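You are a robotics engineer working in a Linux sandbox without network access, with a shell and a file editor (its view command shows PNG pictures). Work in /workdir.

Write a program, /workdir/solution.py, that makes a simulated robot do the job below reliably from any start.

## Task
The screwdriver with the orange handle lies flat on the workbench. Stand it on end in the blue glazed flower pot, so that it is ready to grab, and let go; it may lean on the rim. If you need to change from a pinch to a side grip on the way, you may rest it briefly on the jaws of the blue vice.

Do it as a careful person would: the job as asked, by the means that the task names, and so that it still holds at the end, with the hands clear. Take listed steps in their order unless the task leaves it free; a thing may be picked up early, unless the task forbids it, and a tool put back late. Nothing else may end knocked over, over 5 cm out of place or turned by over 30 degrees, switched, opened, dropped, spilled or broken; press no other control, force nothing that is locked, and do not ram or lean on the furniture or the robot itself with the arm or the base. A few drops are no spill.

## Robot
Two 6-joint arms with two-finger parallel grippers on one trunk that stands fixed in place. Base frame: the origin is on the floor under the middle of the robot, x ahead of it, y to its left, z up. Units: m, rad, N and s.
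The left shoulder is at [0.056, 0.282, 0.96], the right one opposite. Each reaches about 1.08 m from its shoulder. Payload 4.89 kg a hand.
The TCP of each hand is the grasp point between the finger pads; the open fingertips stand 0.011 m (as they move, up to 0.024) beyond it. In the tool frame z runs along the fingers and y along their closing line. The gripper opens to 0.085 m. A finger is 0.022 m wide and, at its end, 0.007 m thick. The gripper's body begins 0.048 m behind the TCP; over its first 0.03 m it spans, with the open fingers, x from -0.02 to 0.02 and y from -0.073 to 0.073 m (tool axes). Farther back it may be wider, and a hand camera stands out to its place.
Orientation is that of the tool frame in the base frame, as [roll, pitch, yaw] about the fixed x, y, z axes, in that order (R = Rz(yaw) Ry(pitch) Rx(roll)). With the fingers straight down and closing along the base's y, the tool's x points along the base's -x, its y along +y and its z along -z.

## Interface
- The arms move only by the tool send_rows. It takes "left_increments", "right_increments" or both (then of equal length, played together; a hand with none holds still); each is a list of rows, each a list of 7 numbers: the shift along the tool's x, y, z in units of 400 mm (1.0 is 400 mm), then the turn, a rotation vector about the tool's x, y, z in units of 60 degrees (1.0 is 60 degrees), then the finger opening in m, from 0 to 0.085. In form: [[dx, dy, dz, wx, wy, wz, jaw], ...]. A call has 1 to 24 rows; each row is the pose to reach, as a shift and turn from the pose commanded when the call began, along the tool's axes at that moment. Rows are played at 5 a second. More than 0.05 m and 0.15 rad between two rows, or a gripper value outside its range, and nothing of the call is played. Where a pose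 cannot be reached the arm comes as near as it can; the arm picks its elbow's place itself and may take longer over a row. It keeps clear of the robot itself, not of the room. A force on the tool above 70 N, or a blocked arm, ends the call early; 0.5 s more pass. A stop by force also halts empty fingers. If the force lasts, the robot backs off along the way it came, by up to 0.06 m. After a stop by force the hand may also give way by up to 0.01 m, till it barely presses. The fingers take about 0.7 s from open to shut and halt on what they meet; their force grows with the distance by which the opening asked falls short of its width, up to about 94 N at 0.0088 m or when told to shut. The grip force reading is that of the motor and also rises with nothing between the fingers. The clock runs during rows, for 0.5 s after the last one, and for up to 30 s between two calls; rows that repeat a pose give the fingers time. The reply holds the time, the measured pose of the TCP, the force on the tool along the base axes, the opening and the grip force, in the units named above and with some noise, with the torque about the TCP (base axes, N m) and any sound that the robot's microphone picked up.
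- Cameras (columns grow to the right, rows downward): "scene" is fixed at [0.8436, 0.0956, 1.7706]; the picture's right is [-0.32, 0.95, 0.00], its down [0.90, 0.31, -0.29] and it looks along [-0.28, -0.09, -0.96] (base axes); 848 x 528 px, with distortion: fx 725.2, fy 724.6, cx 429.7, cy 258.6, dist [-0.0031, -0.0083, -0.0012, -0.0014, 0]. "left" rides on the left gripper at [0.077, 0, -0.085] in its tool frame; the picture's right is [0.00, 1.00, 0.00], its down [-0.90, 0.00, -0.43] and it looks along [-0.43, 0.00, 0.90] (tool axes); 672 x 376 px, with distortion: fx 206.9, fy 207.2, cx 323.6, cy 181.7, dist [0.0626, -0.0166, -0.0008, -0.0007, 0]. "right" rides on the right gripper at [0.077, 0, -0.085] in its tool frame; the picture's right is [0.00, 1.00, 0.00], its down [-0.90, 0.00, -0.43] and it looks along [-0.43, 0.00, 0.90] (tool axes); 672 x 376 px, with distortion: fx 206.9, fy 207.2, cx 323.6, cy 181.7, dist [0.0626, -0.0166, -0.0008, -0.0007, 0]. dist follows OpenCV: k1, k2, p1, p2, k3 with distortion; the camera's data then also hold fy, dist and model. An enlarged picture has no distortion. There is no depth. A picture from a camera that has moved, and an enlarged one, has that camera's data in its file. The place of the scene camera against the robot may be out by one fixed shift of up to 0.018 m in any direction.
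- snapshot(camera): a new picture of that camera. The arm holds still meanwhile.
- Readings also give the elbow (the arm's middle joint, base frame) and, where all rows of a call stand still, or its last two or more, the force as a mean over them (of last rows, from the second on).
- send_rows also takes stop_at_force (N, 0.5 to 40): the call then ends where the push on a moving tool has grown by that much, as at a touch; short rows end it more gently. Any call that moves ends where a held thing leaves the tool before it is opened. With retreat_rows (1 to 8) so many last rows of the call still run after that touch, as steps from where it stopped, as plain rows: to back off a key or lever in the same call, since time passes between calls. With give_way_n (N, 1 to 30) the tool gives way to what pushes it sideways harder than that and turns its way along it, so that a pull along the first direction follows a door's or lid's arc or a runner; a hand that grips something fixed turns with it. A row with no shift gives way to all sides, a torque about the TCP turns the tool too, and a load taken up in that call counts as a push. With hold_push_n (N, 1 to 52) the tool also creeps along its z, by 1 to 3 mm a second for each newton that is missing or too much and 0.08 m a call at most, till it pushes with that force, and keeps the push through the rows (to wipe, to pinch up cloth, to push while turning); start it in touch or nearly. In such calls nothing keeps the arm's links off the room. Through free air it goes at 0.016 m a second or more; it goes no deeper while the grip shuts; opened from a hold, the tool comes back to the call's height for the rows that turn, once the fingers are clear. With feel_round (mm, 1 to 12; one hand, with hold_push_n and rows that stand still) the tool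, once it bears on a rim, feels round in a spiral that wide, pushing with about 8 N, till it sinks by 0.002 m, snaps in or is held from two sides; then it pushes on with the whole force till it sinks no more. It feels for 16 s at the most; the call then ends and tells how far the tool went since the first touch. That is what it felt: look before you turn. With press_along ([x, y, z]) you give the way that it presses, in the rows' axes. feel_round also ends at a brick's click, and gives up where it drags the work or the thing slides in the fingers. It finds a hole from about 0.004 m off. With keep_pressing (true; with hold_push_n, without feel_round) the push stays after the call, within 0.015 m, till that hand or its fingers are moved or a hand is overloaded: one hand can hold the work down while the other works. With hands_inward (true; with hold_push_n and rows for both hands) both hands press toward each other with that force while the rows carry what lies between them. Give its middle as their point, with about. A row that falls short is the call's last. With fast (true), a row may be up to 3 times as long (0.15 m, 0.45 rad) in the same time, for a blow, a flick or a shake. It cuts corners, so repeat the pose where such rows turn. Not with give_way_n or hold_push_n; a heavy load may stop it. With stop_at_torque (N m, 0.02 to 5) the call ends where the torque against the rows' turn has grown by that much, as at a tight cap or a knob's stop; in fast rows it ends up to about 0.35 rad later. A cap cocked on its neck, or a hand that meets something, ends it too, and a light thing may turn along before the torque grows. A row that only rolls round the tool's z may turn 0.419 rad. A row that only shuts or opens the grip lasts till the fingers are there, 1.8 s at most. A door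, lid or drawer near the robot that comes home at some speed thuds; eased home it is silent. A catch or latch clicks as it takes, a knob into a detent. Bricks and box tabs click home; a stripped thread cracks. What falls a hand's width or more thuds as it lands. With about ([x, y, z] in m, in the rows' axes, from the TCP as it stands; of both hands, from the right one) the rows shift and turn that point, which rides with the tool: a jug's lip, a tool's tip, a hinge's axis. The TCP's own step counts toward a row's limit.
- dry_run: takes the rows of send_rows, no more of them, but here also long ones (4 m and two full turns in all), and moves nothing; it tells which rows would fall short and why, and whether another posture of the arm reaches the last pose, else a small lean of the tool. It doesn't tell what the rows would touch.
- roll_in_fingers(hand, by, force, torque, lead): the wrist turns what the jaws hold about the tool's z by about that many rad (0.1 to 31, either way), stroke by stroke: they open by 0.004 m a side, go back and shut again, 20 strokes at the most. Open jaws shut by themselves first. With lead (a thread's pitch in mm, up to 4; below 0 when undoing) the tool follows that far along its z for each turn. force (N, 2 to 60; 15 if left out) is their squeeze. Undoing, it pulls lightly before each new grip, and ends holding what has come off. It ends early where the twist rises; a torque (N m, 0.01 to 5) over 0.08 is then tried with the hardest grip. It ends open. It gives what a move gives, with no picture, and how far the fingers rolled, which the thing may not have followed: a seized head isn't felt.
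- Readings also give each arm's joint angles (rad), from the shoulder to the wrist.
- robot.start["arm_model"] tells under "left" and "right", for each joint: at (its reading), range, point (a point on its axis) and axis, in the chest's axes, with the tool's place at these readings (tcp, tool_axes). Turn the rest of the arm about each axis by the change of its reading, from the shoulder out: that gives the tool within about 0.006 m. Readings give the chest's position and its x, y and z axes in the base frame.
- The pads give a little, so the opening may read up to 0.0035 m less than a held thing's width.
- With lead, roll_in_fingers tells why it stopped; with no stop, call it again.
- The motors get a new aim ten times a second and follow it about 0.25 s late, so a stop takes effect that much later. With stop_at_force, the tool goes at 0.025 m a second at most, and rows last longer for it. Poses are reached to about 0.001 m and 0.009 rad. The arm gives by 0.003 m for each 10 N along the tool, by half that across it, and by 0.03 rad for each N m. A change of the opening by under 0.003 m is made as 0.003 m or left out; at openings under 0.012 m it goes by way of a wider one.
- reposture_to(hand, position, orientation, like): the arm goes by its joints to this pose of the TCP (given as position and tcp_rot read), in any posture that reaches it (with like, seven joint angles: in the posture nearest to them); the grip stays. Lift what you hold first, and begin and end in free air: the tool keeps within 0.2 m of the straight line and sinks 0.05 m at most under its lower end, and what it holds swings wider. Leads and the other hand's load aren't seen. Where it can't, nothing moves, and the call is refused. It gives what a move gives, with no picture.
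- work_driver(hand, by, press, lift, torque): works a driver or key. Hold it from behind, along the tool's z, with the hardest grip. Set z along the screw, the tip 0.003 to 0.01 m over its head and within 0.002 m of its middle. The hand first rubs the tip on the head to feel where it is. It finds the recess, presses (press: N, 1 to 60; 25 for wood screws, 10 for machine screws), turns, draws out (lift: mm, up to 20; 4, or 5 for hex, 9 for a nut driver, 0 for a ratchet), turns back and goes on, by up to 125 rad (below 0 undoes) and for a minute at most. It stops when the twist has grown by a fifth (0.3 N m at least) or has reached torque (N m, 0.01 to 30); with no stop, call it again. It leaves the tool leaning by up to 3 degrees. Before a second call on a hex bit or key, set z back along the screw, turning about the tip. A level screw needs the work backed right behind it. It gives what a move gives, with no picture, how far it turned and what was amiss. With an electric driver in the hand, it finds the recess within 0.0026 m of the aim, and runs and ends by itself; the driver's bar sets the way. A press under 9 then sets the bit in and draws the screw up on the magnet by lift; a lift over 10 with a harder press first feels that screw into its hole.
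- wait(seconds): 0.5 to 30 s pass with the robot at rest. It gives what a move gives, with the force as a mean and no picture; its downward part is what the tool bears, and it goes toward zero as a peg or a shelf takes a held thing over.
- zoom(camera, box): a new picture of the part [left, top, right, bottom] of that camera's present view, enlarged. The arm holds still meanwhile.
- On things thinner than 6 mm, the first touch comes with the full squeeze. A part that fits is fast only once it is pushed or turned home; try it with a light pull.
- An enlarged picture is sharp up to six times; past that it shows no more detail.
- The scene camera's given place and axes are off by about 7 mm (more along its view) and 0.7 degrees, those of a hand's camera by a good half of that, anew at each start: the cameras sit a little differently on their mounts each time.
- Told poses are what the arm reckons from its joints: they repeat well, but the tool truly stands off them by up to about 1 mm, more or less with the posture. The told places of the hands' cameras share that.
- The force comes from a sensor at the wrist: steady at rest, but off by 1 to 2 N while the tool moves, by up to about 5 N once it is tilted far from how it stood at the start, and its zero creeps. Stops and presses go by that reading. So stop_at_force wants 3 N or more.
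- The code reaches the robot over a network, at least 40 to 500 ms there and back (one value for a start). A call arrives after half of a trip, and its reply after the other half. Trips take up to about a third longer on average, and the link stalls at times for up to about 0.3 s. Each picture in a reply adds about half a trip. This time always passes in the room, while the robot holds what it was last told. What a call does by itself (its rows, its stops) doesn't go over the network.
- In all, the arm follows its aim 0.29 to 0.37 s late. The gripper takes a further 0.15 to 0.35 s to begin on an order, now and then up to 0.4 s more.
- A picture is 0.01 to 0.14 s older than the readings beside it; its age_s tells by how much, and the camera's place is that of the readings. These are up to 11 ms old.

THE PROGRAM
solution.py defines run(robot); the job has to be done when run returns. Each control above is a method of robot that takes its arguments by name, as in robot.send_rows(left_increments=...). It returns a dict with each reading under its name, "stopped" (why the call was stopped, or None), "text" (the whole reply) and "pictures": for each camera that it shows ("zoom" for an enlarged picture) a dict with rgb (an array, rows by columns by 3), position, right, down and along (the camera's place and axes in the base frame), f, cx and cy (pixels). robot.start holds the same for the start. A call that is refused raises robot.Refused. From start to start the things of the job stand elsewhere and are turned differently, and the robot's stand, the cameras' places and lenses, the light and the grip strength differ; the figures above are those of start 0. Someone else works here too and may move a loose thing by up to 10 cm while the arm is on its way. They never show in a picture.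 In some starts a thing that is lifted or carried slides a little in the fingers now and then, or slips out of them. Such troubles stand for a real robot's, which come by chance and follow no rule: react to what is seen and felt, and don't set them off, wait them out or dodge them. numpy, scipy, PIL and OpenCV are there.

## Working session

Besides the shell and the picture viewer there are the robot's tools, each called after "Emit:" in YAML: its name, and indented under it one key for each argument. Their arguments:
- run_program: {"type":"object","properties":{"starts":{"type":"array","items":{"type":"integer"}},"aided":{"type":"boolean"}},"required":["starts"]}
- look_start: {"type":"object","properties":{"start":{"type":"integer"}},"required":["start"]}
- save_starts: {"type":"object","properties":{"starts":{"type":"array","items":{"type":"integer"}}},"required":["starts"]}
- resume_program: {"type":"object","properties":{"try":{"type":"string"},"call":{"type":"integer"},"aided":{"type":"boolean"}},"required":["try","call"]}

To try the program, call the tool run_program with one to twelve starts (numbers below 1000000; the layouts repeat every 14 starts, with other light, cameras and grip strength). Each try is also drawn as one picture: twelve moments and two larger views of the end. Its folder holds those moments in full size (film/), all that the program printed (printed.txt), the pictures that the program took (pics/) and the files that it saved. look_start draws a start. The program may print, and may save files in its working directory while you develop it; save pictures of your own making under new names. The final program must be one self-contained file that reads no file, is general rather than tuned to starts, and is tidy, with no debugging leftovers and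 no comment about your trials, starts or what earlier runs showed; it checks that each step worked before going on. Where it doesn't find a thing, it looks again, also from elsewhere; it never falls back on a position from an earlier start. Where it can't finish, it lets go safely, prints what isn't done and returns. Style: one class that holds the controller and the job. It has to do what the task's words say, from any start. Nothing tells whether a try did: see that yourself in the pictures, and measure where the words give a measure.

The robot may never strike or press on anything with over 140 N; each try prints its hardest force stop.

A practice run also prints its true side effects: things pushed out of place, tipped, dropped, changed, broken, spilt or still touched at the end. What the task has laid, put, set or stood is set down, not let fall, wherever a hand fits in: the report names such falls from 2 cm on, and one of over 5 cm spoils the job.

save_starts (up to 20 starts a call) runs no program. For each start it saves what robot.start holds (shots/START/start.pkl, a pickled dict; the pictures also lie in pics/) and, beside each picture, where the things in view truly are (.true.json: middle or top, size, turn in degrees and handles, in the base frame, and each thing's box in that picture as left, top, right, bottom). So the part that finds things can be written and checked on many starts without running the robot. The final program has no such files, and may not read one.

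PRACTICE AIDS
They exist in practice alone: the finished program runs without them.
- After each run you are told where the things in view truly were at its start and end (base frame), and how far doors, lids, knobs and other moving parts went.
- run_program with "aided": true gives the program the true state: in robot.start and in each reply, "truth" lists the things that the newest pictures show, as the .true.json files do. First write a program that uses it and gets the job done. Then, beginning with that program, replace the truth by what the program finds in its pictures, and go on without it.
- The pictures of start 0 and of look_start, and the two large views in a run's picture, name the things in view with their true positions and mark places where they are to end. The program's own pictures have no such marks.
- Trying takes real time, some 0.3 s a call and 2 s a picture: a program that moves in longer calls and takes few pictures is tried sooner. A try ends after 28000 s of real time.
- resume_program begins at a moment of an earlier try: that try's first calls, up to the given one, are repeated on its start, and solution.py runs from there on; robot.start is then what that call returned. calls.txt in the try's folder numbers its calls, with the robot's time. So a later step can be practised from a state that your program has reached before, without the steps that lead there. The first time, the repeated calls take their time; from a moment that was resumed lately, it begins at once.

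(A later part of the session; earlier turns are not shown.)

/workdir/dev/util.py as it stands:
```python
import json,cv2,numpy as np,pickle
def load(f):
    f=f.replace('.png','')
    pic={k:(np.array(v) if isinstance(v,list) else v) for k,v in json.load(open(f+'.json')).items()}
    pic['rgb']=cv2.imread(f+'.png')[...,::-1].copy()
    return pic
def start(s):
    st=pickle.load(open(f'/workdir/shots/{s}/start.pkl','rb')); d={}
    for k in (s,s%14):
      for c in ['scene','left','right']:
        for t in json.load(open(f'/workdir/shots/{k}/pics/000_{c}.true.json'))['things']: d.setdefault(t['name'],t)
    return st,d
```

```bash
cd /workdir && cat src/3_vision.py
```

```text
    # ------------------------------------------------------------------ pictures

    def make_view(self, camera, picture):
        """A white-balanced picture with its camera's data and its colour maps."""
        rgb = cv2.GaussianBlur(picture["rgb"].astype(np.float32), (0, 0), 0.8) + 1.0
        if camera not in self.cast:
            pixels = rgb[::4, ::4].reshape(-1, 3)
            pixels = pixels[pixels.mean(1) > 0.7 * pixels.mean()]
            tints = pixels / pixels.mean(1, keepdims=True)
            grey = np.median(tints, 0)
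            for share in (70, 50):
                off = np.abs(tints - grey).max(1)
                grey = np.median(tints[off <= np.percentile(off, share)], 0)
            self.cast[camera] = grey
        rgb /= self.cast[camera]
        hue, sat, value = cv2.split(cv2.cvtColor(rgb, cv2.COLOR_RGB2HSV))
        lit = ramp(sat * value, 5, 11)
        return SimpleNamespace(
            camera=camera, rgb=rgb, hue=hue, sat=sat, value=value,
            orange=lit * ramp(sat, 0.18, 0.32) * ramp(np.abs(hue - 19), 19, 13),
            blue=lit * ramp(sat, 0.08, 0.24) * ramp(np.abs(hue - 224), 36, 24),
            position=np.array(picture["position"]) + (camera == "scene") * self.scene_shift
            + self.side_shift.get(camera, 0.0) * np.array(picture["right"]),
            axes=np.array([picture["right"], picture["down"], picture["along"]]),
            focal=np.array([picture["f"], picture.get("fy", picture["f"])]),
            centre=np.array([picture["cx"], picture["cy"]]),
            dist=picture.get("dist", np.zeros(5)))

    def look(self, camera):
        view = self.make_view(camera, self.robot.snapshot(camera=camera)["pictures"][camera])
        if camera in HANDS and camera not in self.side_shift:
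            self.centre_camera(view)
        return view

    def centre_camera(self, view):
        """Correct a hand camera's place sideways, so that the fingers mirror each other."""
        position, rotation = self.tool(view.camera)
        aside = np.linspace(-0.1, 0.1, 401)
        points = position + lattice([0.01], aside, np.arange(-0.04, 0.01, 0.001)) @ rotation.T
        light = np.log(self.sample(view, "value", self.project(view, points)) + 5)
        edges = np.clip(gaussian_filter1d(light.reshape(len(aside), -1), 2, 0, order=1), -0.08, 0.08)
        mirrored = -sum(np.convolve(line, line) for line in edges.T)
        middles = np.linspace(-0.1, 0.1, len(mirrored))
        self.side_shift[view.camera] = -middles[np.argmax(mirrored * (np.abs(middles) < 0.016))]
        view.position += self.side_shift[view.camera] * view.axes[0]

    @staticmethod
    def project(view, points):
        """Pixels of points; those behind or far beside the camera land off the picture."""
        local = (points - view.position) @ view.axes.T
        depth = np.maximum(local[..., 2], 1e-3)
        x, y = local[..., 0] / depth, local[..., 1] / depth
        k1, k2, p1, p2 = view.dist[:4]
        r2 = np.minimum(x * x + y * y, 4.0)
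        near = r2 < 4.0
        gain = 1 + k1 * r2 + k2 * r2 * r2
        bent = np.stack([x * gain + near * (2 * p1 * x * y + p2 * (r2 + 2 * x * x)),
                         y * gain + near * (2 * p2 * x * y + p1 * (r2 + 2 * y * y))], axis=-1)
        return view.centre + view.focal * bent

    @staticmethod
    def in_picture(view, pixels, border=0.0):
        size = np.array(view.value.shape[::-1]) - 1
        return np.all((pixels >= border) & (pixels <= size - border), axis=-1)

    def sample(self, view, name, pixels):
        """One of the view's maps at these pixels; 0 off the picture."""
        seen = self.in_picture(view, pixels)
        index = np.rint(pixels * seen[..., None]).astype(int)
        return getattr(view, name)[index[..., 1], index[..., 0]] * seen

    def outline(self, view, part, joined):
        """Index pairs of the points between which a convex part's outline runs.

        With `joined`, the part goes on beyond its first ring, which is then no outline.
        """
        pixels = np.clip(self.project(view, part), -3000, 3000).astype(np.float32)
        hull = cv2.convexHull(pixels, returnPoints=False).ravel()
        pairs = np.stack([hull, np.roll(hull, -1)], axis=1)
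        free = pairs.max(1) >= RING
        return pairs[free] if joined and free.any() else pairs

    def find_edges(self, view, colour, part, reach):
        """Look across a part's outline for where its colour ends.

        Gives the weights that blend the part's points into points of the outline, the
        outline's normals there and the edges found along these normals.
        """
        pixels = self.project(view, part)
        first, second = self.outline(view, part, joined=colour == "orange").T
        sides = pixels[second] - pixels[first]
        ends = np.concatenate([[0.0], np.cumsum(np.linalg.norm(sides, axis=1) + 1e-9)])
        count = int(np.clip(ends[-1] / 3, 16, 120))
        place = np.interp((np.arange(count) + 0.5) * ends[-1] / count, ends, np.arange(len(ends)))
        side = place.astype(int)
        blend = np.zeros((count, len(pixels)))
        blend[np.arange(count), first[side]] = 1 - place % 1
        blend[np.arange(count), second[side]] += place % 1
        points = blend @ pixels
        normals = unit(sides[side] @ np.array([[0.0, -1.0], [1.0, 0.0]]))
        normals *= np.sign(dot(normals, points - points.mean(0)))[:, None]

        size = min(ends[-1] / (2 * np.pi), 120.0)
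        span = max(2.5, reach * size)
        lag = int(2 * np.clip(0.08 * size, 2, 6))
        steps = 0.5 * np.arange(-int(2 * span) - lag, int(2 * span) + lag + 1)
        lines = points[:, None] + steps[:, None] * normals[:, None]
        where = [lines[..., 1], lines[..., 0]]
        match = map_coordinates(getattr(view, colour), where, order=1)
        rgb = np.stack([map_coordinates(view.rgb[..., c], where, order=1) for c in range(3)])
        slope = gaussian_filter1d(rgb, 1.0, axis=2, order=1)
        slope = np.linalg.norm(slope - 0.6 * slope.mean(0), axis=0)[:, lag:-lag]
        drop = np.clip(match[:, :-2 * lag] - match[:, 2 * lag:], 0, 0.6)
        steps = steps[lag:-lag]
        best = np.argmax(slope * drop * np.exp(-0.5 * (steps / span) ** 2), axis=1)
        peak = slope ** 4 * (np.abs(steps - steps[best, None]) <= 1.5) + 1e-12
        found = points + normals * (peak @ steps / peak.sum(1))[:, None]
        seen = self.in_picture(view, points, 2) & self.in_picture(view, found, lag / 2 + 2)
        good = seen & (drop[np.arange(count), best] > 0.3)
        return blend[good], normals[good], found[good]

    def fit(self, parts, colour, views, pose, spread):
        """Move a pose until the outlines of parts(pose) lie on the edges in the views.

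        `spread` tells how far each of its numbers may be off.
        """
        spread = np.array(spread)
        change = np.zeros(len(pose))
        nudges = np.vstack([np.zeros(len(pose)), 1e-3 * np.eye(len(pose))])
        for reach in (0.5, 0.35, 0.25, 0.15, 0.1, 0.1):
            shapes = [parts(pose + (change + nudge) * spread) for nudge in nudges]
            misses = []
            for view in views:
                for part in zip(*shapes):
                    blend, normals, found = self.find_edges(view, colour, part[0], reach)
                    misses.append(dot(blend @ self.project(view, np.array(part)) - found, normals))
            misses = np.hstack(misses)
            if misses.shape[1] < 10:
                break
            miss, slopes = misses[0], (misses[1:] - misses[0]).T / 1e-3
            step = np.zeros(len(pose))
            for _ in range(8):
                left = miss + slopes @ step
                weight = 0.25 / (max(0.7, 1.5 * np.median(np.abs(left))) ** 2 + left ** 2)
                step = -np.linalg.solve(slopes.T * weight @ slopes + np.eye(len(pose)),
                                        slopes.T * weight @ miss + change)
            change += step
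        return pose + change * spread

    # ------------------------------------------------------------------ finding things

    def behind_pot(self, view, points):
        """Whether the pot hides these points from a camera."""
        hidden = np.zeros(points.shape[:-1], bool)
        rays = view.position - points
        for height in (0.5, 1.0, POT_HEIGHT):
            share = (self.pot[2] + height * self.pot[3] - points[..., 2]) / rays[..., 2]
            out = np.linalg.norm((points + share[..., None] * rays - self.pot[:3])[..., :2], axis=-1)
            radius = self.pot[3] * np.interp(height, *np.transpose(POT_OUTLINE))
            hidden |= (share > 0) & (out < radius + 0.003)
        return hidden

    def driver_scores(self, view, poses, hidden_worth=0.0):
        """How well each pose matches orange neck, dark grip and orange butt: up to 1."""
        on = [(at, r * np.cos(a), r * np.sin(a))
              for at, r in ((0.535, 0.06), (0.58, 0.058), (0.94, 0.078), (0.975, 0.07),
                            (0.67, 0.066), (0.76, 0.078), (0.85, 0.078))
              for a in (-0.7, 0.0, 0.7)]
        beside = [(at, 0.0, s * r) for s in (-1, 1) for at, r in
                  ((0.46, 0.04), (0.54, 0.088), (0.6, 0.088), (0.945, 0.108), (1.037, 0.04))]
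        at, front, aside = np.array(on + beside).T[:, :, None]
        axis = poses[:, None, 3:6]
        across = unit(np.cross(axis, view.position - poses[:, None, :3]))
        points = along(poses[:, None], at) + poses[:, None, 6:] * (
            front * np.cross(across, axis) + aside * across)
        pixels = self.project(view, points)
        orange = self.sample(view, "orange", pixels)
        value = self.sample(view, "value", pixels[:, :21])
        ends = dot(value[:, :12], orange[:, :12]) / (orange[:, :12].sum(1) + 0.1)
        grip = (ramp(value[:, 12:] / (ends[:, None] + 1), 0.75, 0.5)
                * ramp(self.sample(view, "sat", pixels[:, 12:21]), 0.4, 0.25))
        match = np.hstack([orange[:, :12], grip])
        if hidden_worth:
            match[self.behind_pot(view, points[:, :21])] = hidden_worth
        return (match[:, :6].mean(1) * match[:, 6:12].mean(1) * match[:, 12:].mean(1)
                * (1 - 0.8 * orange[:, 21:].mean(1)))

    def shaft_scores(self, view, poses):
        """How much of a thin line shows where each pose has its shaft: up to 1."""
        at = np.linspace(0.03, 0.42, 14)[:, None, None]
        aside = np.arange(-8, 9)[:, None] * 0.0015
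        across = unit(np.cross(poses[:, 3:6], view.position - poses[:, :3]))
        points = along(poses[:, None, None], at) + aside * across[:, None, None]
        light = np.log(self.sample(view, "value", self.project(view, points)) + 5)
        ridge = np.abs(light[..., 2:-2] - (light[..., :-4] + light[..., 4:]) / 2).max(-1)
        match = np.where(self.behind_pot(view, points).any(-1), 0.4, ramp(ridge, 0.03, 0.09))
        return np.percentile(match, 35, axis=1)

    @staticmethod
    def driver_parts(pose, reference):
        axis = unit(pose[3:6])
        tip = pose[:3] - GRIP_AT * pose[6] * axis
        return [rings(tip, axis, pose[6], profile, reference) for profile in (NECK, BUTT)]

    def fit_driver(self, views, pose, spread):
        reference = np.eye(3)[np.argmin(np.abs(pose[3:6]))]
        pose = self.fit(lambda p: self.driver_parts(p, reference), "orange", views, pose, spread)
        pose[3:6] = unit(pose[3:6])
        return pose

    def find_lying_driver(self, view, height):
        """The lying screwdriver, with its grip point at about this height, or None."""
        spots = lattice(np.arange(*SEARCH_X, 0.004), np.arange(*SEARCH_Y, 0.004), [height])
        spots = spots[self.sample(view, "orange", self.project(view, spots)) > 0.5]
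        axes = lying_axes(90)
        poses = np.vstack([drivers(spots[:, None] + (GRIP_AT - end) * self.length * axes, axes,
                                   self.length).reshape(-1, 7) for end in (0.56, 0.965)])
        poses = poses[self.sample(view, "orange", self.project(view, poses[:, :3])) < 0.4]
        for end in (0.56, 0.965):
            points = along(poses, end)
            poses = poses[(self.sample(view, "orange", self.project(view, points)) > 0.4)
                          | self.behind_pot(view, points)]
        if not len(poses):
            return None
        scores = self.driver_scores(view, poses, HIDDEN_WORTH)
        best = np.argsort(-scores)[:200]
        scores = scores[best] * (0.4 + 0.6 * self.shaft_scores(view, poses[best]))
        if scores.max() < 0.25:
            return None
        pose = self.fit_driver([view], poses[best[np.argmax(scores)]],
                               (0.01, 0.01, 0.004, 0.1, 0.1, 1e-4, 0.008))
        return pose if self.driver_scores(view, pose[None], HIDDEN_WORTH)[0] > 0.3 else None

    @staticmethod
    def pot_parts(pose):
        return [rings(pose[:3], UP, pose[3], POT_OUTLINE, np.array([1.0, 0.0, 0.0]))]

    def pot_scores(self, view, poses, unseen=0.0):
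        """How well each pose has blue just inside its outline and none outside: up to 1.

        Where over a quarter of the outline is off the picture, the excess counts as `unseen`.
        """
        shape = self.pot_parts(np.array([0.0, 0.0, 0.0, 1.0]))[0][::2]
        pixels = self.project(view, poses[:, None, :3] + poses[:, None, 3:] * shape)
        farthest = np.argmax(pixels @ compass(20)[:, :2].T, axis=1)
        outline = np.take_along_axis(pixels, farthest[..., None], axis=1)
        middle = outline.mean(1, keepdims=True)
        inner, edge, outer = (middle + k * (outline - middle) for k in (0.76, 0.9, 1.14))
        seen = self.in_picture(view, inner) & self.in_picture(view, outer)
        inside = (self.sample(view, "blue", inner) + self.sample(view, "blue", edge)) / 2
        contrast = (inside - self.sample(view, "blue", outer)) * seen
        lacking = np.maximum(15 - seen.sum(1), 0)
        return (contrast.sum(1) + unseen * lacking) / (seen.sum(1) + lacking)

    def find_pot(self, views, near=None, within=0.0):
        """The upright pot, within some distance of a pose or else anywhere; or None."""
        if near is None:
            poses = lattice(np.arange(*SEARCH_X, 0.008), np.arange(*SEARCH_Y, 0.008),
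                            [self.bench], [RADIUS_SEED])
        else:
            offsets = np.arange(-within, within + 1e-6, 0.005)
            poses = near + lattice(offsets, offsets, [0.0], [0.0])
        mouth = 0.8 * compass(6) + POT_HEIGHT * UP
        mouths = poses[:, None, :3] + poses[:, None, 3:] * mouth
        poses = poses[np.max([self.sample(view, "blue", self.project(view, mouths)).mean(1)
                              for view in views], axis=0) > 0.4]
        if not len(poses):
            return None
        scores = np.array([self.pot_scores(view, poses) for view in views])
        best = np.argmax(scores.sum(0))
        views = [view for view, score in zip(views, scores[:, best]) if score > 0.4]
        pose = self.fit(self.pot_parts, "blue", views, poses[best],
                        (0.02, 0.02, 0.006, 0.002)) if views else poses[best]
        surprise = 1.0 if near is None else ramp(np.linalg.norm(pose - near), 0.02, 0.08)
        needed = 0.55 + 0.21 * surprise
        shown = any(self.pot_scores(view, pose[None])[0] > needed for view in views)
        return pose if shown else None
```

```bash
cd /workdir && cat src/4_plan.py src/5_job.py; cat mk.sh dev/wrap.py
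```

```text
    def map_clutter(self, views):
        """Mark the space over the grey bench that is coloured in every view that shows it.

        Only what is blue throughout, like the vice, may be tall.
        """
        points = lattice(np.arange(*SEARCH_X, 0.01), np.arange(*SEARCH_Y, 0.01),
                         self.bench + np.arange(0.02, 0.14, 0.0185))
        shown, coloured, blue = np.zeros((3, len(points)))
        for view in views:
            tinted = (view.sat > 0.2) & (view.sat * view.value > 9)
            view.tinted, view.bluish = (
                cv2.erode(cv2.dilate(mask.astype(np.uint8), np.ones((9, 9))), np.ones((7, 7)))
                for mask in (tinted, tinted & (np.abs(view.hue - 210) < 40)))
            _, dark = cv2.connectedComponents(np.uint8(view.value < 0.5 * np.median(view.value)))
            fingers = np.isin(dark, dark[-1]) & (dark > 0) & (view.camera in HANDS)
            view.open = cv2.erode(np.uint8(~fingers), np.ones((7, 7))) | view.tinted
            pixels = self.project(view, points)
            shown += self.sample(view, "open", pixels)
            coloured += self.sample(view, "tinted", pixels)
            blue += self.sample(view, "bluish", pixels)
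        own = cKDTree(along(self.driver, np.linspace(0, 1, 12)[:, None])[:, :2])
        other = ((shown >= 2) & (own.query(points[:, :2])[0] > 0.03)
                 & (np.linalg.norm(points[:, :2] - self.pot[:2], axis=1) > self.pot[3] + 0.02))
        low = other & (coloured == shown) & (points[:, 2] < self.bench + 0.06)
        tall = other & (blue == shown)
        footing = cKDTree(points[tall & (points[:, 2] < self.bench + 0.03), :2])
        keep = low | tall & (footing.query(points[:, :2], distance_upper_bound=0.1)[0] < 0.1)
        self.clutter = cKDTree(points[keep])

    # ------------------------------------------------------------------ planning

    def strain(self, hand, tools, entries=None, opening=JAW_CLEAR):
        """The cost of coming from the entries to these tool poses; infinite where it can't be done."""
        other = HANDS[hand == "left"]
        idle = cKDTree(self.balls(other, self.lookout(other))[0])
        low, high = self.arms[hand].limits.T
        cost = 0.0
        for tool, least_bend in ((tools, 0.3), (entries or tools, 0.16)):
            angles, balls = self.joints(hand, tool), self.balls(hand, tool, opening)
            spare = np.minimum(angles - low, high - angles).min(-1)
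            bend, swing = angles[..., 2], np.sin(angles[..., 4])
            room = np.minimum(self.clearance(*balls),
                              idle.query(balls[0], distance_upper_bound=0.2)[0].min(-1) - 0.12)
            possible = (spare > 0.05) & (bend > least_bend) & (swing > 0.45) & (room > -0.008)
            cost += np.where(possible, 0.5 * ramp(spare, 0.25, 0.05) + ramp(bend, 0.7, 0.2) ** 2
                             + ramp(swing, 0.8, 0.45) ** 2 + 3 * ramp(room, 0.035, 0.0) ** 2
                             + 20 * ramp(room, 0.007, -0.008), np.inf)
        return cost

    def leaning_poses(self, azimuth, back=SEAT_BACK, gap=SEAT_GAP):
        """The screwdriver leaning in the pot toward these azimuths, `gap` off the rim."""
        radius, toward = self.pot[3], level(azimuth)
        run, rise = (back + POT_MOUTH) * radius - gap, (POT_HEIGHT - POT_FLOOR) * radius
        lean = np.arctan2(run, rise) - np.arcsin(NECK_RADIUS * self.length / np.hypot(run, rise))
        axis = np.cos(lean) * UP + np.sin(lean) * toward
        tip = self.pot[:3] + radius * (POT_FLOOR * UP - back * toward)
        return drivers(tip + GRIP_AT * self.length * axis, axis, self.length)

    @staticmethod
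    def tool_for(driver, held, spin):
        """Tool poses that give the held screwdriver these poses; at spin 0 the hand is on top."""
        rotation = frame(driver[..., 3:6], -UP) @ turn([1, 0, 0], spin) @ frame(held[3:6], UP).T
        return driver[..., :3] - rotation @ held[:3], rotation

    def plan_placing(self, hand, held):
        """The cost of the best way to set the screwdriver in the pot, its azimuth and spin.

        The handle should rather lean over the bench than toward its edge.
        """
        azimuth, spin = np.radians(lattice(np.arange(0, 360, 15), np.arange(-120, 121, 20))).T
        if np.linalg.norm(held[:3]) > 0.05 or held[3] > 0:
            return np.inf, 0.0, 0.0
        tools = self.tool_for(self.leaning_poses(azimuth), held, spin)
        cost = (self.strain(hand, tools, shifted(tools, ENTRY_HEIGHT * UP)) + 0.3 * spin ** 2
                + 0.8 * ramp(np.cos(azimuth), 0.7, -1.0))
        best = np.argmin(cost)
        return cost[best], azimuth[best], spin[best]

    def grip_cost(self, hand, driver, grip):
        """The cost of making these grips; those like one that came to nothing cost more."""
        position, rotation = tools = grip_pose(driver, grip)
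        cost = self.strain(hand, tools, grip_pose(driver, grip, HOVER_HEIGHT),
                           2 * (half_width(driver, grip) + PLAY))
        for tried in self.tried:
            cost += 6 * ramp(np.linalg.norm(position - tried[0], axis=-1)
                             + 0.03 * np.linalg.norm(rotation - tried[1], axis=(-2, -1)), 0.06, 0.0)
        return (cost + 12 * np.abs(np.sin(grip.skew)) + 7 * np.abs(grip.roll)
                + 4 * np.sqrt(np.abs(grip.part - GRIP_AT)))

    def plan_grip(self, driver):
        """The best (cost, hand, grip), counting what it takes to get from there to the pot."""
        slants = np.arange(3, 64, 10)
        rows = np.radians(np.vstack([lattice(slants, np.arange(-10, 11, 5), [-15, 0, 15]),
                                     lattice(slants, [0], [-30, 30]),
                                     lattice(slants, [180], np.arange(-30, 31, 15))]))
        rows = np.array([(part, *row) for part in (0.15, 0.3, 0.42, 0.7, GRIP_AT, 0.87) for row in rows])
        rows = rows[bite(driver, Grip(*rows.T)) > 0.25 * half_width(driver, Grip(*rows.T))]
        options = sorted((cost, hand, Grip(*row)) for hand in HANDS
                         for cost, row in zip(self.grip_cost(hand, driver, Grip(*rows.T)), rows))
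        best, onward = (np.inf, None, None), {}
        for cost, hand, grip in options:
            if cost >= best[0]:
                break
            kind = hand, grip.part, grip.slant, grip.skew > np.pi / 2
            if kind not in onward:
                onward[kind] = min(self.plan_placing(hand, hold_of(driver, grip))[0]
                                   + 3 * abs(grip.slant - np.pi / 4), REGRIP_COST + grip.slant)
            if cost + onward[kind] < best[0]:
                best = cost + onward[kind], hand, grip
        return best

    # ------------------------------------------------------------------ keeping track

    def stand_back(self):
        for hand in sorted(HANDS, key=lambda h: h != self.hand):
            self.travel(hand, self.lookout(hand))

    def search(self, name, views, find):
        """The first pose that find(view) gives, in these views or in closer ones."""
        for view in views:
            if (pose := find(view)) is not None:
                return pose
        for ahead, inward in ((0.18, 0.25), (0.18, 0.0)):
            for self.hand in [self.hand] if self.held is not None else HANDS:
                position, rotation = self.lookout(self.hand)
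                self.travel(self.hand, (position + [ahead, inward * SIDE[self.hand], -0.06],
                                        rotation @ turn([0, 1, 0], 0.4)))
                pose = find(self.look(self.hand))
                self.stand_back()
                if pose is not None:
                    return pose
        raise RuntimeError(f"the {name} was not found")

    def locate_pot(self, scene, hand_views):
        """Find the pot, and by it correct the scene camera's place against the hands'."""
        rough = self.find_pot([scene])
        pot = self.find_pot(hand_views, rough, 0.06)
        if pot is None or rough is None:
            return rough if pot is None else pot
        seen = self.fit(self.pot_parts, "blue", [scene], np.r_[rough[:2], pot[2:]],
                        (0.02, 0.02, 1e-5, 0.002))
        self.scene_shift += pot[:3] - seen[:3]
        scene.position += pot[:3] - seen[:3]
        return pot

    def survey(self):
        """Stand back and find the pot; gives the views of all cameras."""
        self.stand_back()
        views = [self.look(camera) for camera in ("scene", *HANDS)]
        pot = self.locate_pot(views[0], views[1:])
        self.pot = self.search("pot", [], lambda view: self.find_pot([view])) if pot is None else pot
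        self.bench = self.pot[2]
        return views

    def follow_pot(self, view):
        """Find the pot again around its last place: in this view, or else in another camera's."""
        for camera in (self.hand, HANDS[self.hand == "left"], "scene"):
            pot = self.find_pot([view if camera == self.hand else self.look(camera)], self.pot, 0.13)
            if pot is not None:
                if camera == self.hand or np.linalg.norm(pot[:2] - self.pot[:2]) > 0.02:
                    self.pot = pot
                return
        raise RuntimeError("the pot was lost from view")

    def follow_held(self, view):
        """Measure how the screwdriver now sits between the fingers.

        The camera sees its swing only faintly, so that is taken against the first look.
        """
        _, rotation = tool = self.tool(self.hand)
        slide, sink, swing, skew = lattice(
            np.arange(-8, 9) * 0.005, np.arange(-3, 4) * 0.007, np.arange(-7, 8) * 0.12,
            [-0.1, 0.0, 0.1]).T[..., None]
        last = to_base(tool, self.held)
        axis, across = last[3:6], np.cross(last[3:6], rotation[:, 1])
        axes = unit(np.cos(swing) * axis + np.sin(swing) * across + skew * rotation[:, 1])
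        poses = drivers(last[:3] + slide * axis + sink * across, axes, self.length)
        change = np.abs(slide) + 3 * np.abs(sink) + 0.15 * (np.abs(swing) + np.abs(skew))
        pose = poses[np.argmax(self.driver_scores(view, poses) - change[:, 0])]
        for _ in range(3):
            pose = self.fit_driver([view], pose, (0.008, 0.008, 0.008, 0.15, 0.15, 0.15, 1e-5))
        if self.driver_scores(view, pose[None])[0] < 0.3:
            return
        looks = pose[3:6] @ rotation
        lay, looked = self.gripped = self.gripped or (self.held[3:6], looks)
        axis = lay + (looks - looked) * ramp(abs(np.cross(looks, looked)[1]), 0.03, 0.15)
        pose[3:6] = rotation @ unit(np.array([axis[0], looks[1], axis[2]]))
        self.held = to_tool(tool, self.fit_driver([view], pose, 3 * (0.005,) + 4 * (1e-5,)))

    def stands_in_pot(self, views):
        """Whether two views agree that the handle stands out over the pot's rim."""
        azimuth, back, gap, aside = lattice(
            np.radians(np.arange(0, 360, 3)), np.arange(0.3, 1.0, 0.15),
            np.arange(-0.012, 0.009, 0.004), np.arange(-0.012, 0.013, 0.006)).T
        poses = self.leaning_poses(azimuth, back[:, None], gap[:, None])
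        poses[:, :3] += aside[:, None] * level(azimuth + np.pi / 2)
        scores = np.array([self.driver_scores(view, poses).reshape(120, -1).max(1) for view in views])
        self.debug = scores.max(1).round(2), scores.argmax(1) * 3
        return (maximum_filter1d(scores, 11, mode="wrap") > 0.4).sum(0).max() >= 2

    # ------------------------------------------------------------------ the job

    def approach(self):
        """Bring a hand over the screwdriver; gives the grip and the view from there."""
        for attempt in range(4):
            _, hand, grip = self.plan_grip(self.driver)
            if hand is None:
                raise RuntimeError("no hand can get at the screwdriver")
            if hand != self.hand:
                self.stand_back()
                self.hand = hand
            self.jaw[hand], expected = JAW_CLEAR, self.grip_cost(hand, self.driver, grip)
            self.travel(hand, grip_pose(self.driver, grip, HOVER_HEIGHT))
            view = self.look(hand)
            seen = self.find_lying_driver(view, self.driver[2])
            if seen is None:
                raise RuntimeError("the screwdriver is no longer where it lay")
            self.follow_pot(view)
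            change, self.driver = seen - self.driver, seen
            if np.linalg.norm(change[:2]) < 0.025 and np.linalg.norm(change[3:6]) < 0.14:
                self.clutter = cKDTree(self.clutter.data + change[:3])
                if self.grip_cost(hand, seen, grip) < expected + 2 * 3 ** attempt:
                    return grip, view
        raise RuntimeError("the screwdriver did not stay in one place")

    def reach_down(self, grip, view, dip):
        """Lower the open fingers around the screwdriver, measuring it on the way.

        The lower finger hangs `dip` deeper now than when shut.  Gives the height reached.
        """
        hand, views, on_handle = self.hand, [view], grip.part > 0.5
        self.set_jaw(hand, 2 * (half_width(self.driver, grip) + PLAY))
        for height in (0.045, 0.01 + dip):
            if self.feel_to(hand, grip_pose(self.driver, grip, height), step=0.005, force=5):
                raise RuntimeError("the hand met something over the screwdriver")
            views.append(self.look(hand))
            seen = self.fit_driver(views, self.driver, (0.01, 0.01, 0.015, 0.1, 0.1, 1e-4, 0.01))
            score = self.driver_scores(views[-1], seen[None], HIDDEN_WORTH)[0]
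            if score > (0.3 if on_handle else 0.6):
                self.driver = seen
            elif on_handle:
                raise RuntimeError("the screwdriver is no longer under the hand")
        level_with, beyond = grip_pose(self.driver, grip), grip_pose(self.driver, grip, dip - 0.016)
        height = dip
        if self.feel_to(hand, grip_pose(self.driver, grip, dip + 0.008), beyond, step=0.002, force=4):
            height = (self.tool(hand)[0] - level_with[0]) @ unit(level_with[0] - beyond[0])
            height += 0.0015 + 0.004 * on_handle * np.cos(grip.slant)   # shutting, the pads advance
        self.move(hand, grip_pose(self.driver, grip, height))
        return height

    def pick_up(self, views):
        height = self.bench + (TIP_HEIGHT + SLOPE * GRIP_AT) * self.length
        self.driver = self.search("screwdriver", views, lambda v: self.find_lying_driver(v, height))
        self.home = self.driver[:3] if self.home is None else self.home
        self.map_clutter(views)
        grip, view = self.approach()
        self.tried.append(grip_pose(self.driver, grip))
        hand, dip = self.hand, PLAY * abs(np.tan(grip.roll))
        height = self.reach_down(grip, view, dip)
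        width, shut = 2 * half_width(self.driver, grip), np.linspace(0, 1, 7)[1:]
        self.play(hand, [grip_pose(self.driver, grip, height - dip * part) for part in shut],
                  width + 2 * PLAY * (1 - shut))
        self.set_jaw(hand, 0.0, rows=2)
        if not max(width - 0.008, 0.001) < self.reading[f"{hand}_grip_width"] < width + 0.008:
            raise RuntimeError("the fingers did not shut on the screwdriver")
        self.length, self.held, self.gripped = self.driver[6], hold_of(self.driver, grip), None
        self.tried.clear()
        self.follow_held(self.look(hand))
        self.lift_off()
        self.follow_held(self.look(hand))

    def lift_off(self):
        """Raise the screwdriver a little, away from its neighbours and from the bench's edge."""
        hand, tool = self.hand, self.aim[self.hand]
        shifts = np.vstack([reach * compass(12) for reach in (0.0, 0.02, 0.04)]) + 0.025 * UP
        tools = tool[0] + shifts, np.tile(tool[1], (len(shifts), 1, 1))
        room = self.room_around(to_base(tools, self.held), lying=True)
        cost = (self.strain(hand, tools, opening=self.reading[f"{hand}_grip_width"])
                + 10 * ramp(room, 0.03, -0.03) - 10 * shifts[:, 0])
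        self.move(hand, shifted(tool, 0.008 * UP), shifted(tool, shifts[np.argmin(cost)]), step=0.015)

    def over_pot(self, azimuth, spin, height):
        """The tool pose with the screwdriver this high over its seat."""
        return shifted(self.tool_for(self.leaning_poses(azimuth), self.held, spin), height * UP)

    def tipped_to_pot(self, tool):
        """A tool pose tipped so that the camera has the pot in view, as far as the arm allows."""
        x, _, z = (self.pot[:3] + self.pot[3] * UP - tool[0]) @ tool[1] - CAMERA_PLACE
        tilts = np.linspace(0.0, max(np.arctan2(x, z) + 0.12, 0.0), 8)
        tools = np.tile(tool[0], (8, 1)), tool[1] @ turn([0, 1, 0], tilts)
        return tool[0], tools[1][np.argmin(self.strain(self.hand, tools) - 10 * tilts)]

    def line_up(self):
        """Carry the screwdriver over the pot; gives the azimuth, the spin and the view."""
        for attempt in range(4):
            cost, azimuth, spin = self.plan_placing(self.hand, self.held)
            if not np.isfinite(cost):
                self.lay_down()
                raise RuntimeError("the pot can't be reached with this grip")
            entry = self.over_pot(azimuth, spin, ENTRY_HEIGHT)
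            self.travel(self.hand, self.tipped_to_pot(entry))
            view = self.look(self.hand)
            self.follow_held(view)
            self.follow_pot(view)
            seat, above = (self.over_pot(azimuth, spin, height) for height in (0.0, ENTRY_HEIGHT))
            if (np.linalg.norm(above[0] - entry[0]) < 0.03
                    and self.strain(self.hand, seat, above) < cost + 2 * 3 ** attempt):
                return azimuth, spin, view
        raise RuntimeError("screwdriver and pot could not be lined up")

    def set_in_pot(self):
        """Lower the screwdriver into its seat and let go; gives a close view of the result."""
        azimuth, spin, view = self.line_up()
        hand, views = self.hand, [view]
        for height in (ENTRY_HEIGHT, 0.06, 0.022):
            if height == ENTRY_HEIGHT:
                self.move(hand, self.over_pot(azimuth, spin, height))
            elif self.feel_to(hand, self.over_pot(azimuth, spin, height), step=0.005, force=4):
                raise RuntimeError("the screwdriver met something on its way into the pot")
            views.append(self.look(hand))
            self.follow_held(views[-1])
            self.pot = self.fit(self.pot_parts, "blue", views, self.pot, (0.01, 0.01, 0.005, 0.002))
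            if self.pot_scores(views[-1], self.pot[None], unseen=0.6)[0] < 0.42:
                raise RuntimeError("the pot is no longer under the screwdriver")
        if not self.feel_to(hand, *(self.over_pot(azimuth, spin, height) for height in (0.012, -0.02)),
                            step=0.0015, force=3):
            raise RuntimeError("the screwdriver found no seat in the pot")
        self.let_go()
        return self.look(hand)

    def let_go(self):
        """Open the fingers slowly and draw them off the handle."""
        hand, self.held = self.hand, None
        self.set_jaw(hand, JAW_CLEAR, rows=10)
        back = shifted(self.aim[hand], -0.06 * self.aim[hand][1][:, 2])
        self.move(hand, back, shifted(back, 0.05 * UP), step=0.02)

    def lay_down(self):
        """Put the screwdriver back on the bench, if possible where one hand can do the job."""
        hand = self.hand
        toward, inward = lattice([0.0, 0.25, 0.5], [0.0, 0.04, 0.08, 0.12]).T[..., None]
        places = self.home + toward * (self.pot[:3] - self.home) * [1, 1, 0] + inward * [1, 0, 0]
        poses = drivers(places, lying_axes(12)[:, None], self.length)
        tools = self.tool_for(poses, self.held, 0.0)
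        costs = (np.minimum(self.strain(hand, tools, shifted(tools, 0.08 * UP)), 100)
                 + 50 * ramp(self.room_around(poses, lying=True), 0.06, -0.01) ** 2
                 - poses[..., 3:6] @ self.aim[hand][1] @ self.held[3:6])
        spots = [(cost.min(), pose[np.argmin(cost)]) for cost, pose in zip(costs, poses)]
        _, pose = min(spots, key=lambda spot: spot[0] + min(self.plan_grip(spot[1])[0], 30))
        place = self.tool_for(pose, self.held, 0.0)
        self.travel(hand, shifted(place, 0.03 * UP))
        self.feel_to(hand, shifted(place, -0.02 * UP), step=0.0025, force=4)
        self.let_go()

    def get_clear(self):
        """After a step has failed: open an empty hand, and lift it off the work."""
        hand = self.hand
        if hand is None:
            return
        if self.held is None and self.jaw[hand] == 0:
            self.set_jaw(hand, self.reading[f"{hand}_grip_width"] + 2 * PLAY)
        position, rotation = tool = self.aim[hand]
        way = UP if self.held is not None else unit(UP - 0.9 * rotation[2, 1] * rotation[:, 1])
        rise = min(self.bench + 0.25 - position[2], ENTRY_HEIGHT)
        if rise > 0:
            self.play(hand, self.spaced(hand, [shifted(tool, rise * way)], 0.015))

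    def run(self):
        close_views, failed = [], False
        for _ in range(ROUNDS):
            try:
                if failed:
                    self.get_clear()
                views = self.survey()
                if self.held is None:
                    if self.stands_in_pot(views + close_views):
                        print("The screwdriver stands in the pot.")
                        return
                    self.pick_up(views)
                close_views, failed = [self.set_in_pot()], False
            except (RuntimeError, self.robot.Refused) as failure:
                print(f"Starting over: {failure}.")
                failed = True
        print("Not done: the screwdriver was not seen standing in the pot.")
        try:
            self.get_clear()
            if self.held is not None:
                self.lay_down()
            self.stand_back()
        except (RuntimeError, self.robot.Refused) as failure:
            print(f"The hands may not be clear: {failure}.")


def run(robot):
    ScrewdriverJob(robot).run()
#!/bin/bash
cd /workdir; cat src/*.py > solution.py; [ "$1" = dev ] && cat dev/wrap.py >> solution.py; python3 -m py_compile solution.py


# ---- development wrapper: logging only
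import pickle
class _Spy:
    def __init__(s,robot,log): s._r=robot; s.start=robot.start; s.Refused=robot.Refused; s.log=log; s.T={}; s.rec=[]; s.last=robot.start; s.n=0; s.job=None
    def __getattr__(s,name):
        f=getattr(s._r,name)
        def g(**k):
            r=f(**k); s.n+=1
            if 'time_s' in r: s.last=r
            for t in r.get('truth',[]) if r['pictures'] else []:
                o=s.T.get(t['name']); s.T[t['name']]=t; c='centre' if 'centre' in t else 'top'
                if o and t['name']!='glazed flower pot' and np.linalg.norm(np.array(o[c])-t[c])>0.003 and (t['name']!='cross screwdriver' or s.job.held is None): s.log('MOVED',t['name'],o[c],t[c],o.get('yaw'),t.get('yaw'))
            for c,p in r['pictures'].items():
                q={a:b for a,b in p.items() if a!='rgb'}; q['png']=cv2.imencode('.png',p['rgb'])[1]
                import inspect
                s.rec.append(dict(cam=c,pic=q,T=dict(s.T),held=s.job.held is not None,hand=s.job.hand,where=[f.function for f in inspect.stack()[2:5]],r={a:b for a,b in s.last.items() if a not in('pictures','truth','text')}))
                s.log('  #%d pic %d %s'%(s.n,len(s.rec)-1,c))
            if name=='send_rows':
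                h='left' if 'left_increments' in k else 'right'
                ex={a:b for a,b in r.items() if a not in s.start and 'allow' not in a and 'mean' not in a and 'stopped' not in a}
                s.log('  #%d t%.1f %s n%d %s w%.4f f%.0f F%s %s %s'%(s.n,r['time_s'],h[0],len(k[h+'_increments']),r[h+'_position'],r[h+'_grip_width'],r[h+'_finger_force'],r[h+'_contact_force'],(r['stopped'] or '').replace('the force on the tool changed by as much as was asked','TOUCH').split('; the commanded')[0],ex or ''))
            return r
        return g
def _td(T):
    sd=T['cross screwdriver']
    c=np.array(sd['centre']); h=np.array(sd['handles'][0]); L=sd['size'][0]; yaw=np.radians(sd['yaw']); tilt=np.radians(sd['tilt'])
    if sd['tilt']==0: a,z=-level(yaw),UP
    else:
        e,r=lattice(np.arcsin(unit(h-c)[2])+np.arange(-.08,.08,.002),np.radians(np.arange(0,181,1.))).T
        a=-np.cos(e)[:,None]*level(yaw)+np.sin(e)[:,None]*UP; u=np.sin(e)[:,None]*level(yaw)+np.cos(e)[:,None]*UP; w=level(yaw+np.pi/2)
        z=np.cos(r)[:,None]*u+np.sin(r)[:,None]*w*(-np.sign((h-c)@w))
        k=np.argmin((((h-c)-L*(.277*a-.006*z))**2).sum(1)/.0004**2+((np.arccos(z[:,2])-tilt)/.005)**2+(r>.2)*3); a,z=a[k],(z[k] if r[k]>.5 else u[k])
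    butt=c+.44*L*a; a=unit(a+.0575*z)
    return drivers(butt-(.94-GRIP_AT)*L*a,a,L)
def _tp(T):
    t=T['blue pot']; R=T['glazed flower pot']['size'][0]/2 if 'glazed flower pot' in T else t['size'][0]*1.06
    return np.array([t['top'][0],t['top'][1],t['top'][2]-0.005,R])
def run(robot):
    np.set_printoptions(suppress=True,linewidth=200,precision=3)
    out=open('log.txt','w')
    def log(*a): out.write(' '.join(map(str,a))+'\n'); out.flush()
    import builtins
    def both(*a): log('PRINT',*a); builtins.print(*a)
    globals()['print']=both
    spy=_Spy(robot,log); J=ScrewdriverJob(spy); spy.job=J
    mm=lambda v:np.round(np.asarray(v)*1000,1)
    def derr(d):
        if d is None: return None
        if 'cross screwdriver' not in spy.T: return d
        t=_td(spy.T); return 'grip err %s tip err %s dL %s'%(mm((d-t)[:3]),mm(along(d,0)-along(t,0)),mm(d[6]-t[6]))
    def perr(p):
        if p is None: return None
        return 'err %s'%mm(p-_tp(spy.T)) if 'blue pot' in spy.T else p
    def heldinfo(r):
        if J.held is None: return None
        tl=J.tool(J.hand); f=lambda h:'%s %.1f'%(mm(h[:3]),np.degrees(np.arctan2(-h[5],-h[3])))
        return '%s est %s'%(r,f(J.held))+(' true %s '%f(to_tool(tl,_td(spy.T)))+derr(to_base(tl,J.held))+' pot %s'%perr(J.pot) if spy.T else '')
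    def hook(name,fmt):
        if not hasattr(J,name): return
        f=getattr(J,name)
        def g(*a,**k):
            if fmt is None: log(name.upper())
            r=f(*a,**k)
            if fmt: log(name,fmt(r))
            return r
        setattr(J,name,g)
    hook('locate_pot',lambda p:'%s shift %s'%(perr(p),mm(J.scene_shift))); hook('find_lying_driver',derr); [hook(n,lambda b:b[1] and (round(float(b[0]),2),b[1],float(b[2][0]),np.degrees(b[2][1:]))) for n in ('plan_grip','plan_fetching')]
    hook('follow_pot',lambda r:perr(J.pot)); hook('follow_held',heldinfo); hook('stands_in_pot',lambda r:(r,getattr(J,'debug',''))); hook('line_up',lambda r:np.degrees(r[:2]))
    for n in ('survey','pick_up','set_in_pot','lay_down','get_clear'): hook(n,None)
    lg=J.let_go
    def let_go():
        if 'truth' in robot.start: J.look(J.hand)
        log('LET_GO',heldinfo(''))
        if spy.T: t=_td(spy.T); log('SEAT lean %.0f tip'%np.degrees(np.arccos(t[5])),mm(along(t,0)-_tp(spy.T)[:3]))
        lg()
    J.let_go=let_go
    try: J.run()
    finally:
        if spy.T:
            t=_td(spy.T); log('END lean %.0f tip'%np.degrees(np.arccos(t[5])),mm(along(t,0)-_tp(spy.T)[:3]))
        pickle.dump(dict(rec=spy.rec,start={a:b for a,b in robot.start.items() if a!='pictures'}),open('rec.pkl','wb'))
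```

```bash
cd /workdir/dev && cat off.py ed.py sum.sh mc.py mv.py; ls ../runs
```

```text
import sys,time,glob; sys.path.insert(0,'/workdir/dev')
from util import *
exec(''.join(open(f).read() for f in sorted(glob.glob('/workdir/src/*.py'))))
np.set_printoptions(suppress=True,linewidth=200,precision=3)
def true_driver(sd):
    c=np.array(sd['centre']); h=np.array(sd['handles'][0]); L=sd['size'][0]; yaw=np.radians(sd['yaw']); tilt=np.radians(sd['tilt'])
    if sd['tilt']==0: a,z=-level(yaw),UP
    else:
        e,r=lattice(np.arcsin(unit(h-c)[2])+np.arange(-.08,.08,.002),np.radians(np.arange(0,181,1.))).T
        a=-np.cos(e)[:,None]*level(yaw)+np.sin(e)[:,None]*UP; u=np.sin(e)[:,None]*level(yaw)+np.cos(e)[:,None]*UP; w=level(yaw+np.pi/2)
        z=np.cos(r)[:,None]*u+np.sin(r)[:,None]*w*(-np.sign((h-c)@w))
        k=np.argmin((((h-c)-L*(.277*a-.006*z))**2).sum(1)/.0004**2+((np.arccos(z[:,2])-tilt)/.005)**2+(r>.2)*3); a,z=a[k],(z[k] if r[k]>.5 else u[k])
    butt=c+.44*L*a; a=unit(a+.0575*z)
    return drivers(butt-(.94-GRIP_AT)*L*a,a,L)
def true_pot(T):
    t=T['blue pot']; R=T['glazed flower pot']['size'][0]/2 if 'glazed flower pot' in T else t['size'][0]*1.06
    return np.array([t['top'][0],t['top'][1],t['top'][2]-0.005,R])
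def true_vice(T):
    if 'bench vice jaw' not in T: return np.array([[0.75,-0.3,0.9]])
    J=np.array(T['bench vice jaw']['centre'])-[0,0,.081]; a=unit(np.array(T['bench vice jaw']['axis'])); M=np.array([a,np.cross(UP,a),UP])
    B=[((-0.025,0.025),(-0.058,0.058),(0.04,0.13)),((0.075,0.115),(-0.058,0.058),(0.0,0.13)),((0.115,0.185),(-0.04,0.04),(0,0.09)),((0.035,0.2),(-0.072,0.072),(0,0.018)),((-0.06,-0.04),(-0.095,0.095),(0.045,0.065))]
    return J+np.vstack([lattice(*[np.linspace(*r,6) for r in b]) for b in B])@M
def job(st): return ScrewdriverJob(SimpleNamespace(start=st))
def rec(run):
    D=pickle.load(open(glob.glob(f'/workdir/runs/{run}/**/rec.pkl',recursive=True)[0],'rb'))
    for r in D['rec']: r['pic']['rgb']=cv2.imdecode(r['pic'].pop('png'),1)
    return D
def sub(p,a,b):
    p='/workdir/src/'+p; s=open(p).read(); assert a in s,(p,a); open(p,'w').write(s.replace(a,b))
def between(p,a,b,new):
    p='/workdir/src/'+p; s=open(p).read(); i=s.index(a); j=s.index(b,i) if b else len(s); open(p,'w').write(s[:i]+new+s[j:])
#!/bin/bash
for d in $(ls -d /workdir/runs/$1_start* | sort -V); do echo "== $(basename $d)"; grep -E 'MOVED|SEAT|END|left the tool|stands_in_pot \(np.True|line_up|plan_|PRINT [SN]|LAY' $d/log.txt | sed -e 's/cross screwdriver/sd/; s/, dtype=float32//; s/array//g; s/stands_in_pot (np.True_,/ok/; s/PRINT Starting over//' | awk '/^LAY/{l=12;print;next} l>0&&/^plan_grip/{l--;next} /^SEAT/{s=1;print;next} s&&/^MOVED sd/{s=0;next} {print}' | uniq | cut -c1-130 | head -${2:-14} | tr '\n' ';' | tr -s ' '; echo; done
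from off import *
from multiprocessing import Pool
import collections
def go(run):
    D=rec(run); J=job(D['start']); views=[J.make_view(r['cam'],r['pic']) for r in D['rec'][:3]]; T=D['rec'][-1]['T']
    J.pot=J.locate_pot(views[0],views[1:]); J.bench=J.pot[2]; d0=J.driver=J.find_lying_driver(views[0],J.bench+.0133); J.map_clutter(views); C=J.clutter.data.copy()
    rng=np.random.default_rng(int(run.split('start')[1])); out=[]; V=cKDTree(true_vice(T)[true_vice(T)[:,2]<J.bench+.035][:,:2]+(J.pot-true_pot(T))[:2]); low=cKDTree(C[(C[:,2]<J.bench+.03)&(V.query(C[:,:2])[0]>.06),:2])
    edge=T['bench vice jaw']['centre'][0]-.01
    while len(out)<N:
        a=rng.uniform(0,6.3); s=rng.uniform(.05,.1)*level(np.array(a))*(len(out)>0); ax=turn(UP,rng.normal()*ROT*(len(out)>0))@d0[3:6]
        d=drivers(along(d0,.5)+s+.28*d0[6]*ax,ax,d0[6]); P=along(d,np.linspace(0,1,11)[:,None]); rad=np.where(np.linspace(0,1,11)>.45,.016,.003)
        if out and ((np.linalg.norm(P[:,:2]-J.pot[:2],axis=1)-.04-rad).min()<0 or (V.query(P[:,:2])[0]-rad).min()<.008 or (low.query(P[:,:2])[0]-rad).min()<.002 or along(d,.75)[0]<edge): continue
        J.clutter=cKDTree(C[cKDTree(P[:,:2]).query(C[:,:2])[0]>.03]); t=time.process_time(); c,h,g=J.plan_grip(d); t=time.process_time()-t
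        out.append((run,along(d,.5)[:2].round(3),round(np.degrees(np.arctan2(-ax[1],-ax[0]))),round(c,1),h,g and (float(g.part),*np.degrees(g[1:]).round().astype(int).tolist()),round(t,1)))
    return out
N=int(sys.argv[1]); ROT=float(sys.argv[2]); cv2.setNumThreads(1)
A=sum(Pool(2).map(go,sys.argv[3:]),[])
for a in A:
    if a[3]>7: print(*a)
print(len(A),'fail',sum(a[4] is None for a in A),'regrip',sum(a[3]>7 for a in A),'roll',collections.Counter(a[5][3] for a in A if a[4]),'slant',collections.Counter(a[5][1] for a in A if a[4]),collections.Counter(a[5][0] for a in A if a[4]),'t',np.percentile([a[6] for a in A],[50,100]))
from off import *
# mv.py run:where-or-indices ... : montage of recorded pictures with true outlines
out=[]
for a in sys.argv[1:]:
    run,sel=a.split(':'); D=rec(run); J=job(D['start'])
    for r in D['rec'][:3]: J.make_view(r['cam'],r['pic'])
    idx=list(map(int,sel.split(','))) if sel[0] in '-0123456789' else [i for i,r in enumerate(D['rec']) if sel in r['where'] and r['cam']==r['hand']]
    for i in idx:
        r=D['rec'][i]; v=J.make_view(r['cam'],r['pic']); im=r['pic']['rgb'][...,::-1].copy(); P=lambda x:tuple(J.project(v,x).round().astype(int).tolist()); txt=''
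        if r['T'] and 'cross screwdriver' in r['T']:
            d=true_driver(r['T']['cross screwdriver']); p=true_pot(r['T'])
            for part in J.pot_parts(p):
                for a,b in J.outline(v,part,False): cv2.line(im,P(part[a]),P(part[b]),(0,255,0),1)
            cv2.circle(im,P(along(d,0)),3,(0,0,255),1); txt=' pot %.2f drv %.2f'%(J.pot_scores(v,p[None])[0],J.driver_scores(v,d[None])[0])
        im=cv2.resize(im,(672,376)); cv2.putText(im,f'{run} {i} {r["cam"]}'+txt,(5,15),0,.5,(0,255,255)); out.append(im)
while len(out)%3: out.append(0*out[0])
cv2.imwrite('/workdir/my/m.png',np.vstack([np.hstack(out[i:i+3]) for i in range(0,len(out),3)]))
002_start0
003_start1
003_start11
003_start12
004_start12
005_start12
006_start12
009_start0
009_start1
009_start11
009_start12
010_start0
010_start1
010_start11
010_start12
010_start2
010_start3
011_start0
011_start1
011_start11
011_start12
011_start2
011_start3
011_start4
011_start5
011_start6
011_start7
011_start8
011_start9
012_start10
012_start13
012_start14
012_start15
012_start16
012_start17
012_start18
012_start19
012_start20
012_start21
012_start22
012_start23
013_start15
014_start13
015_start23
```

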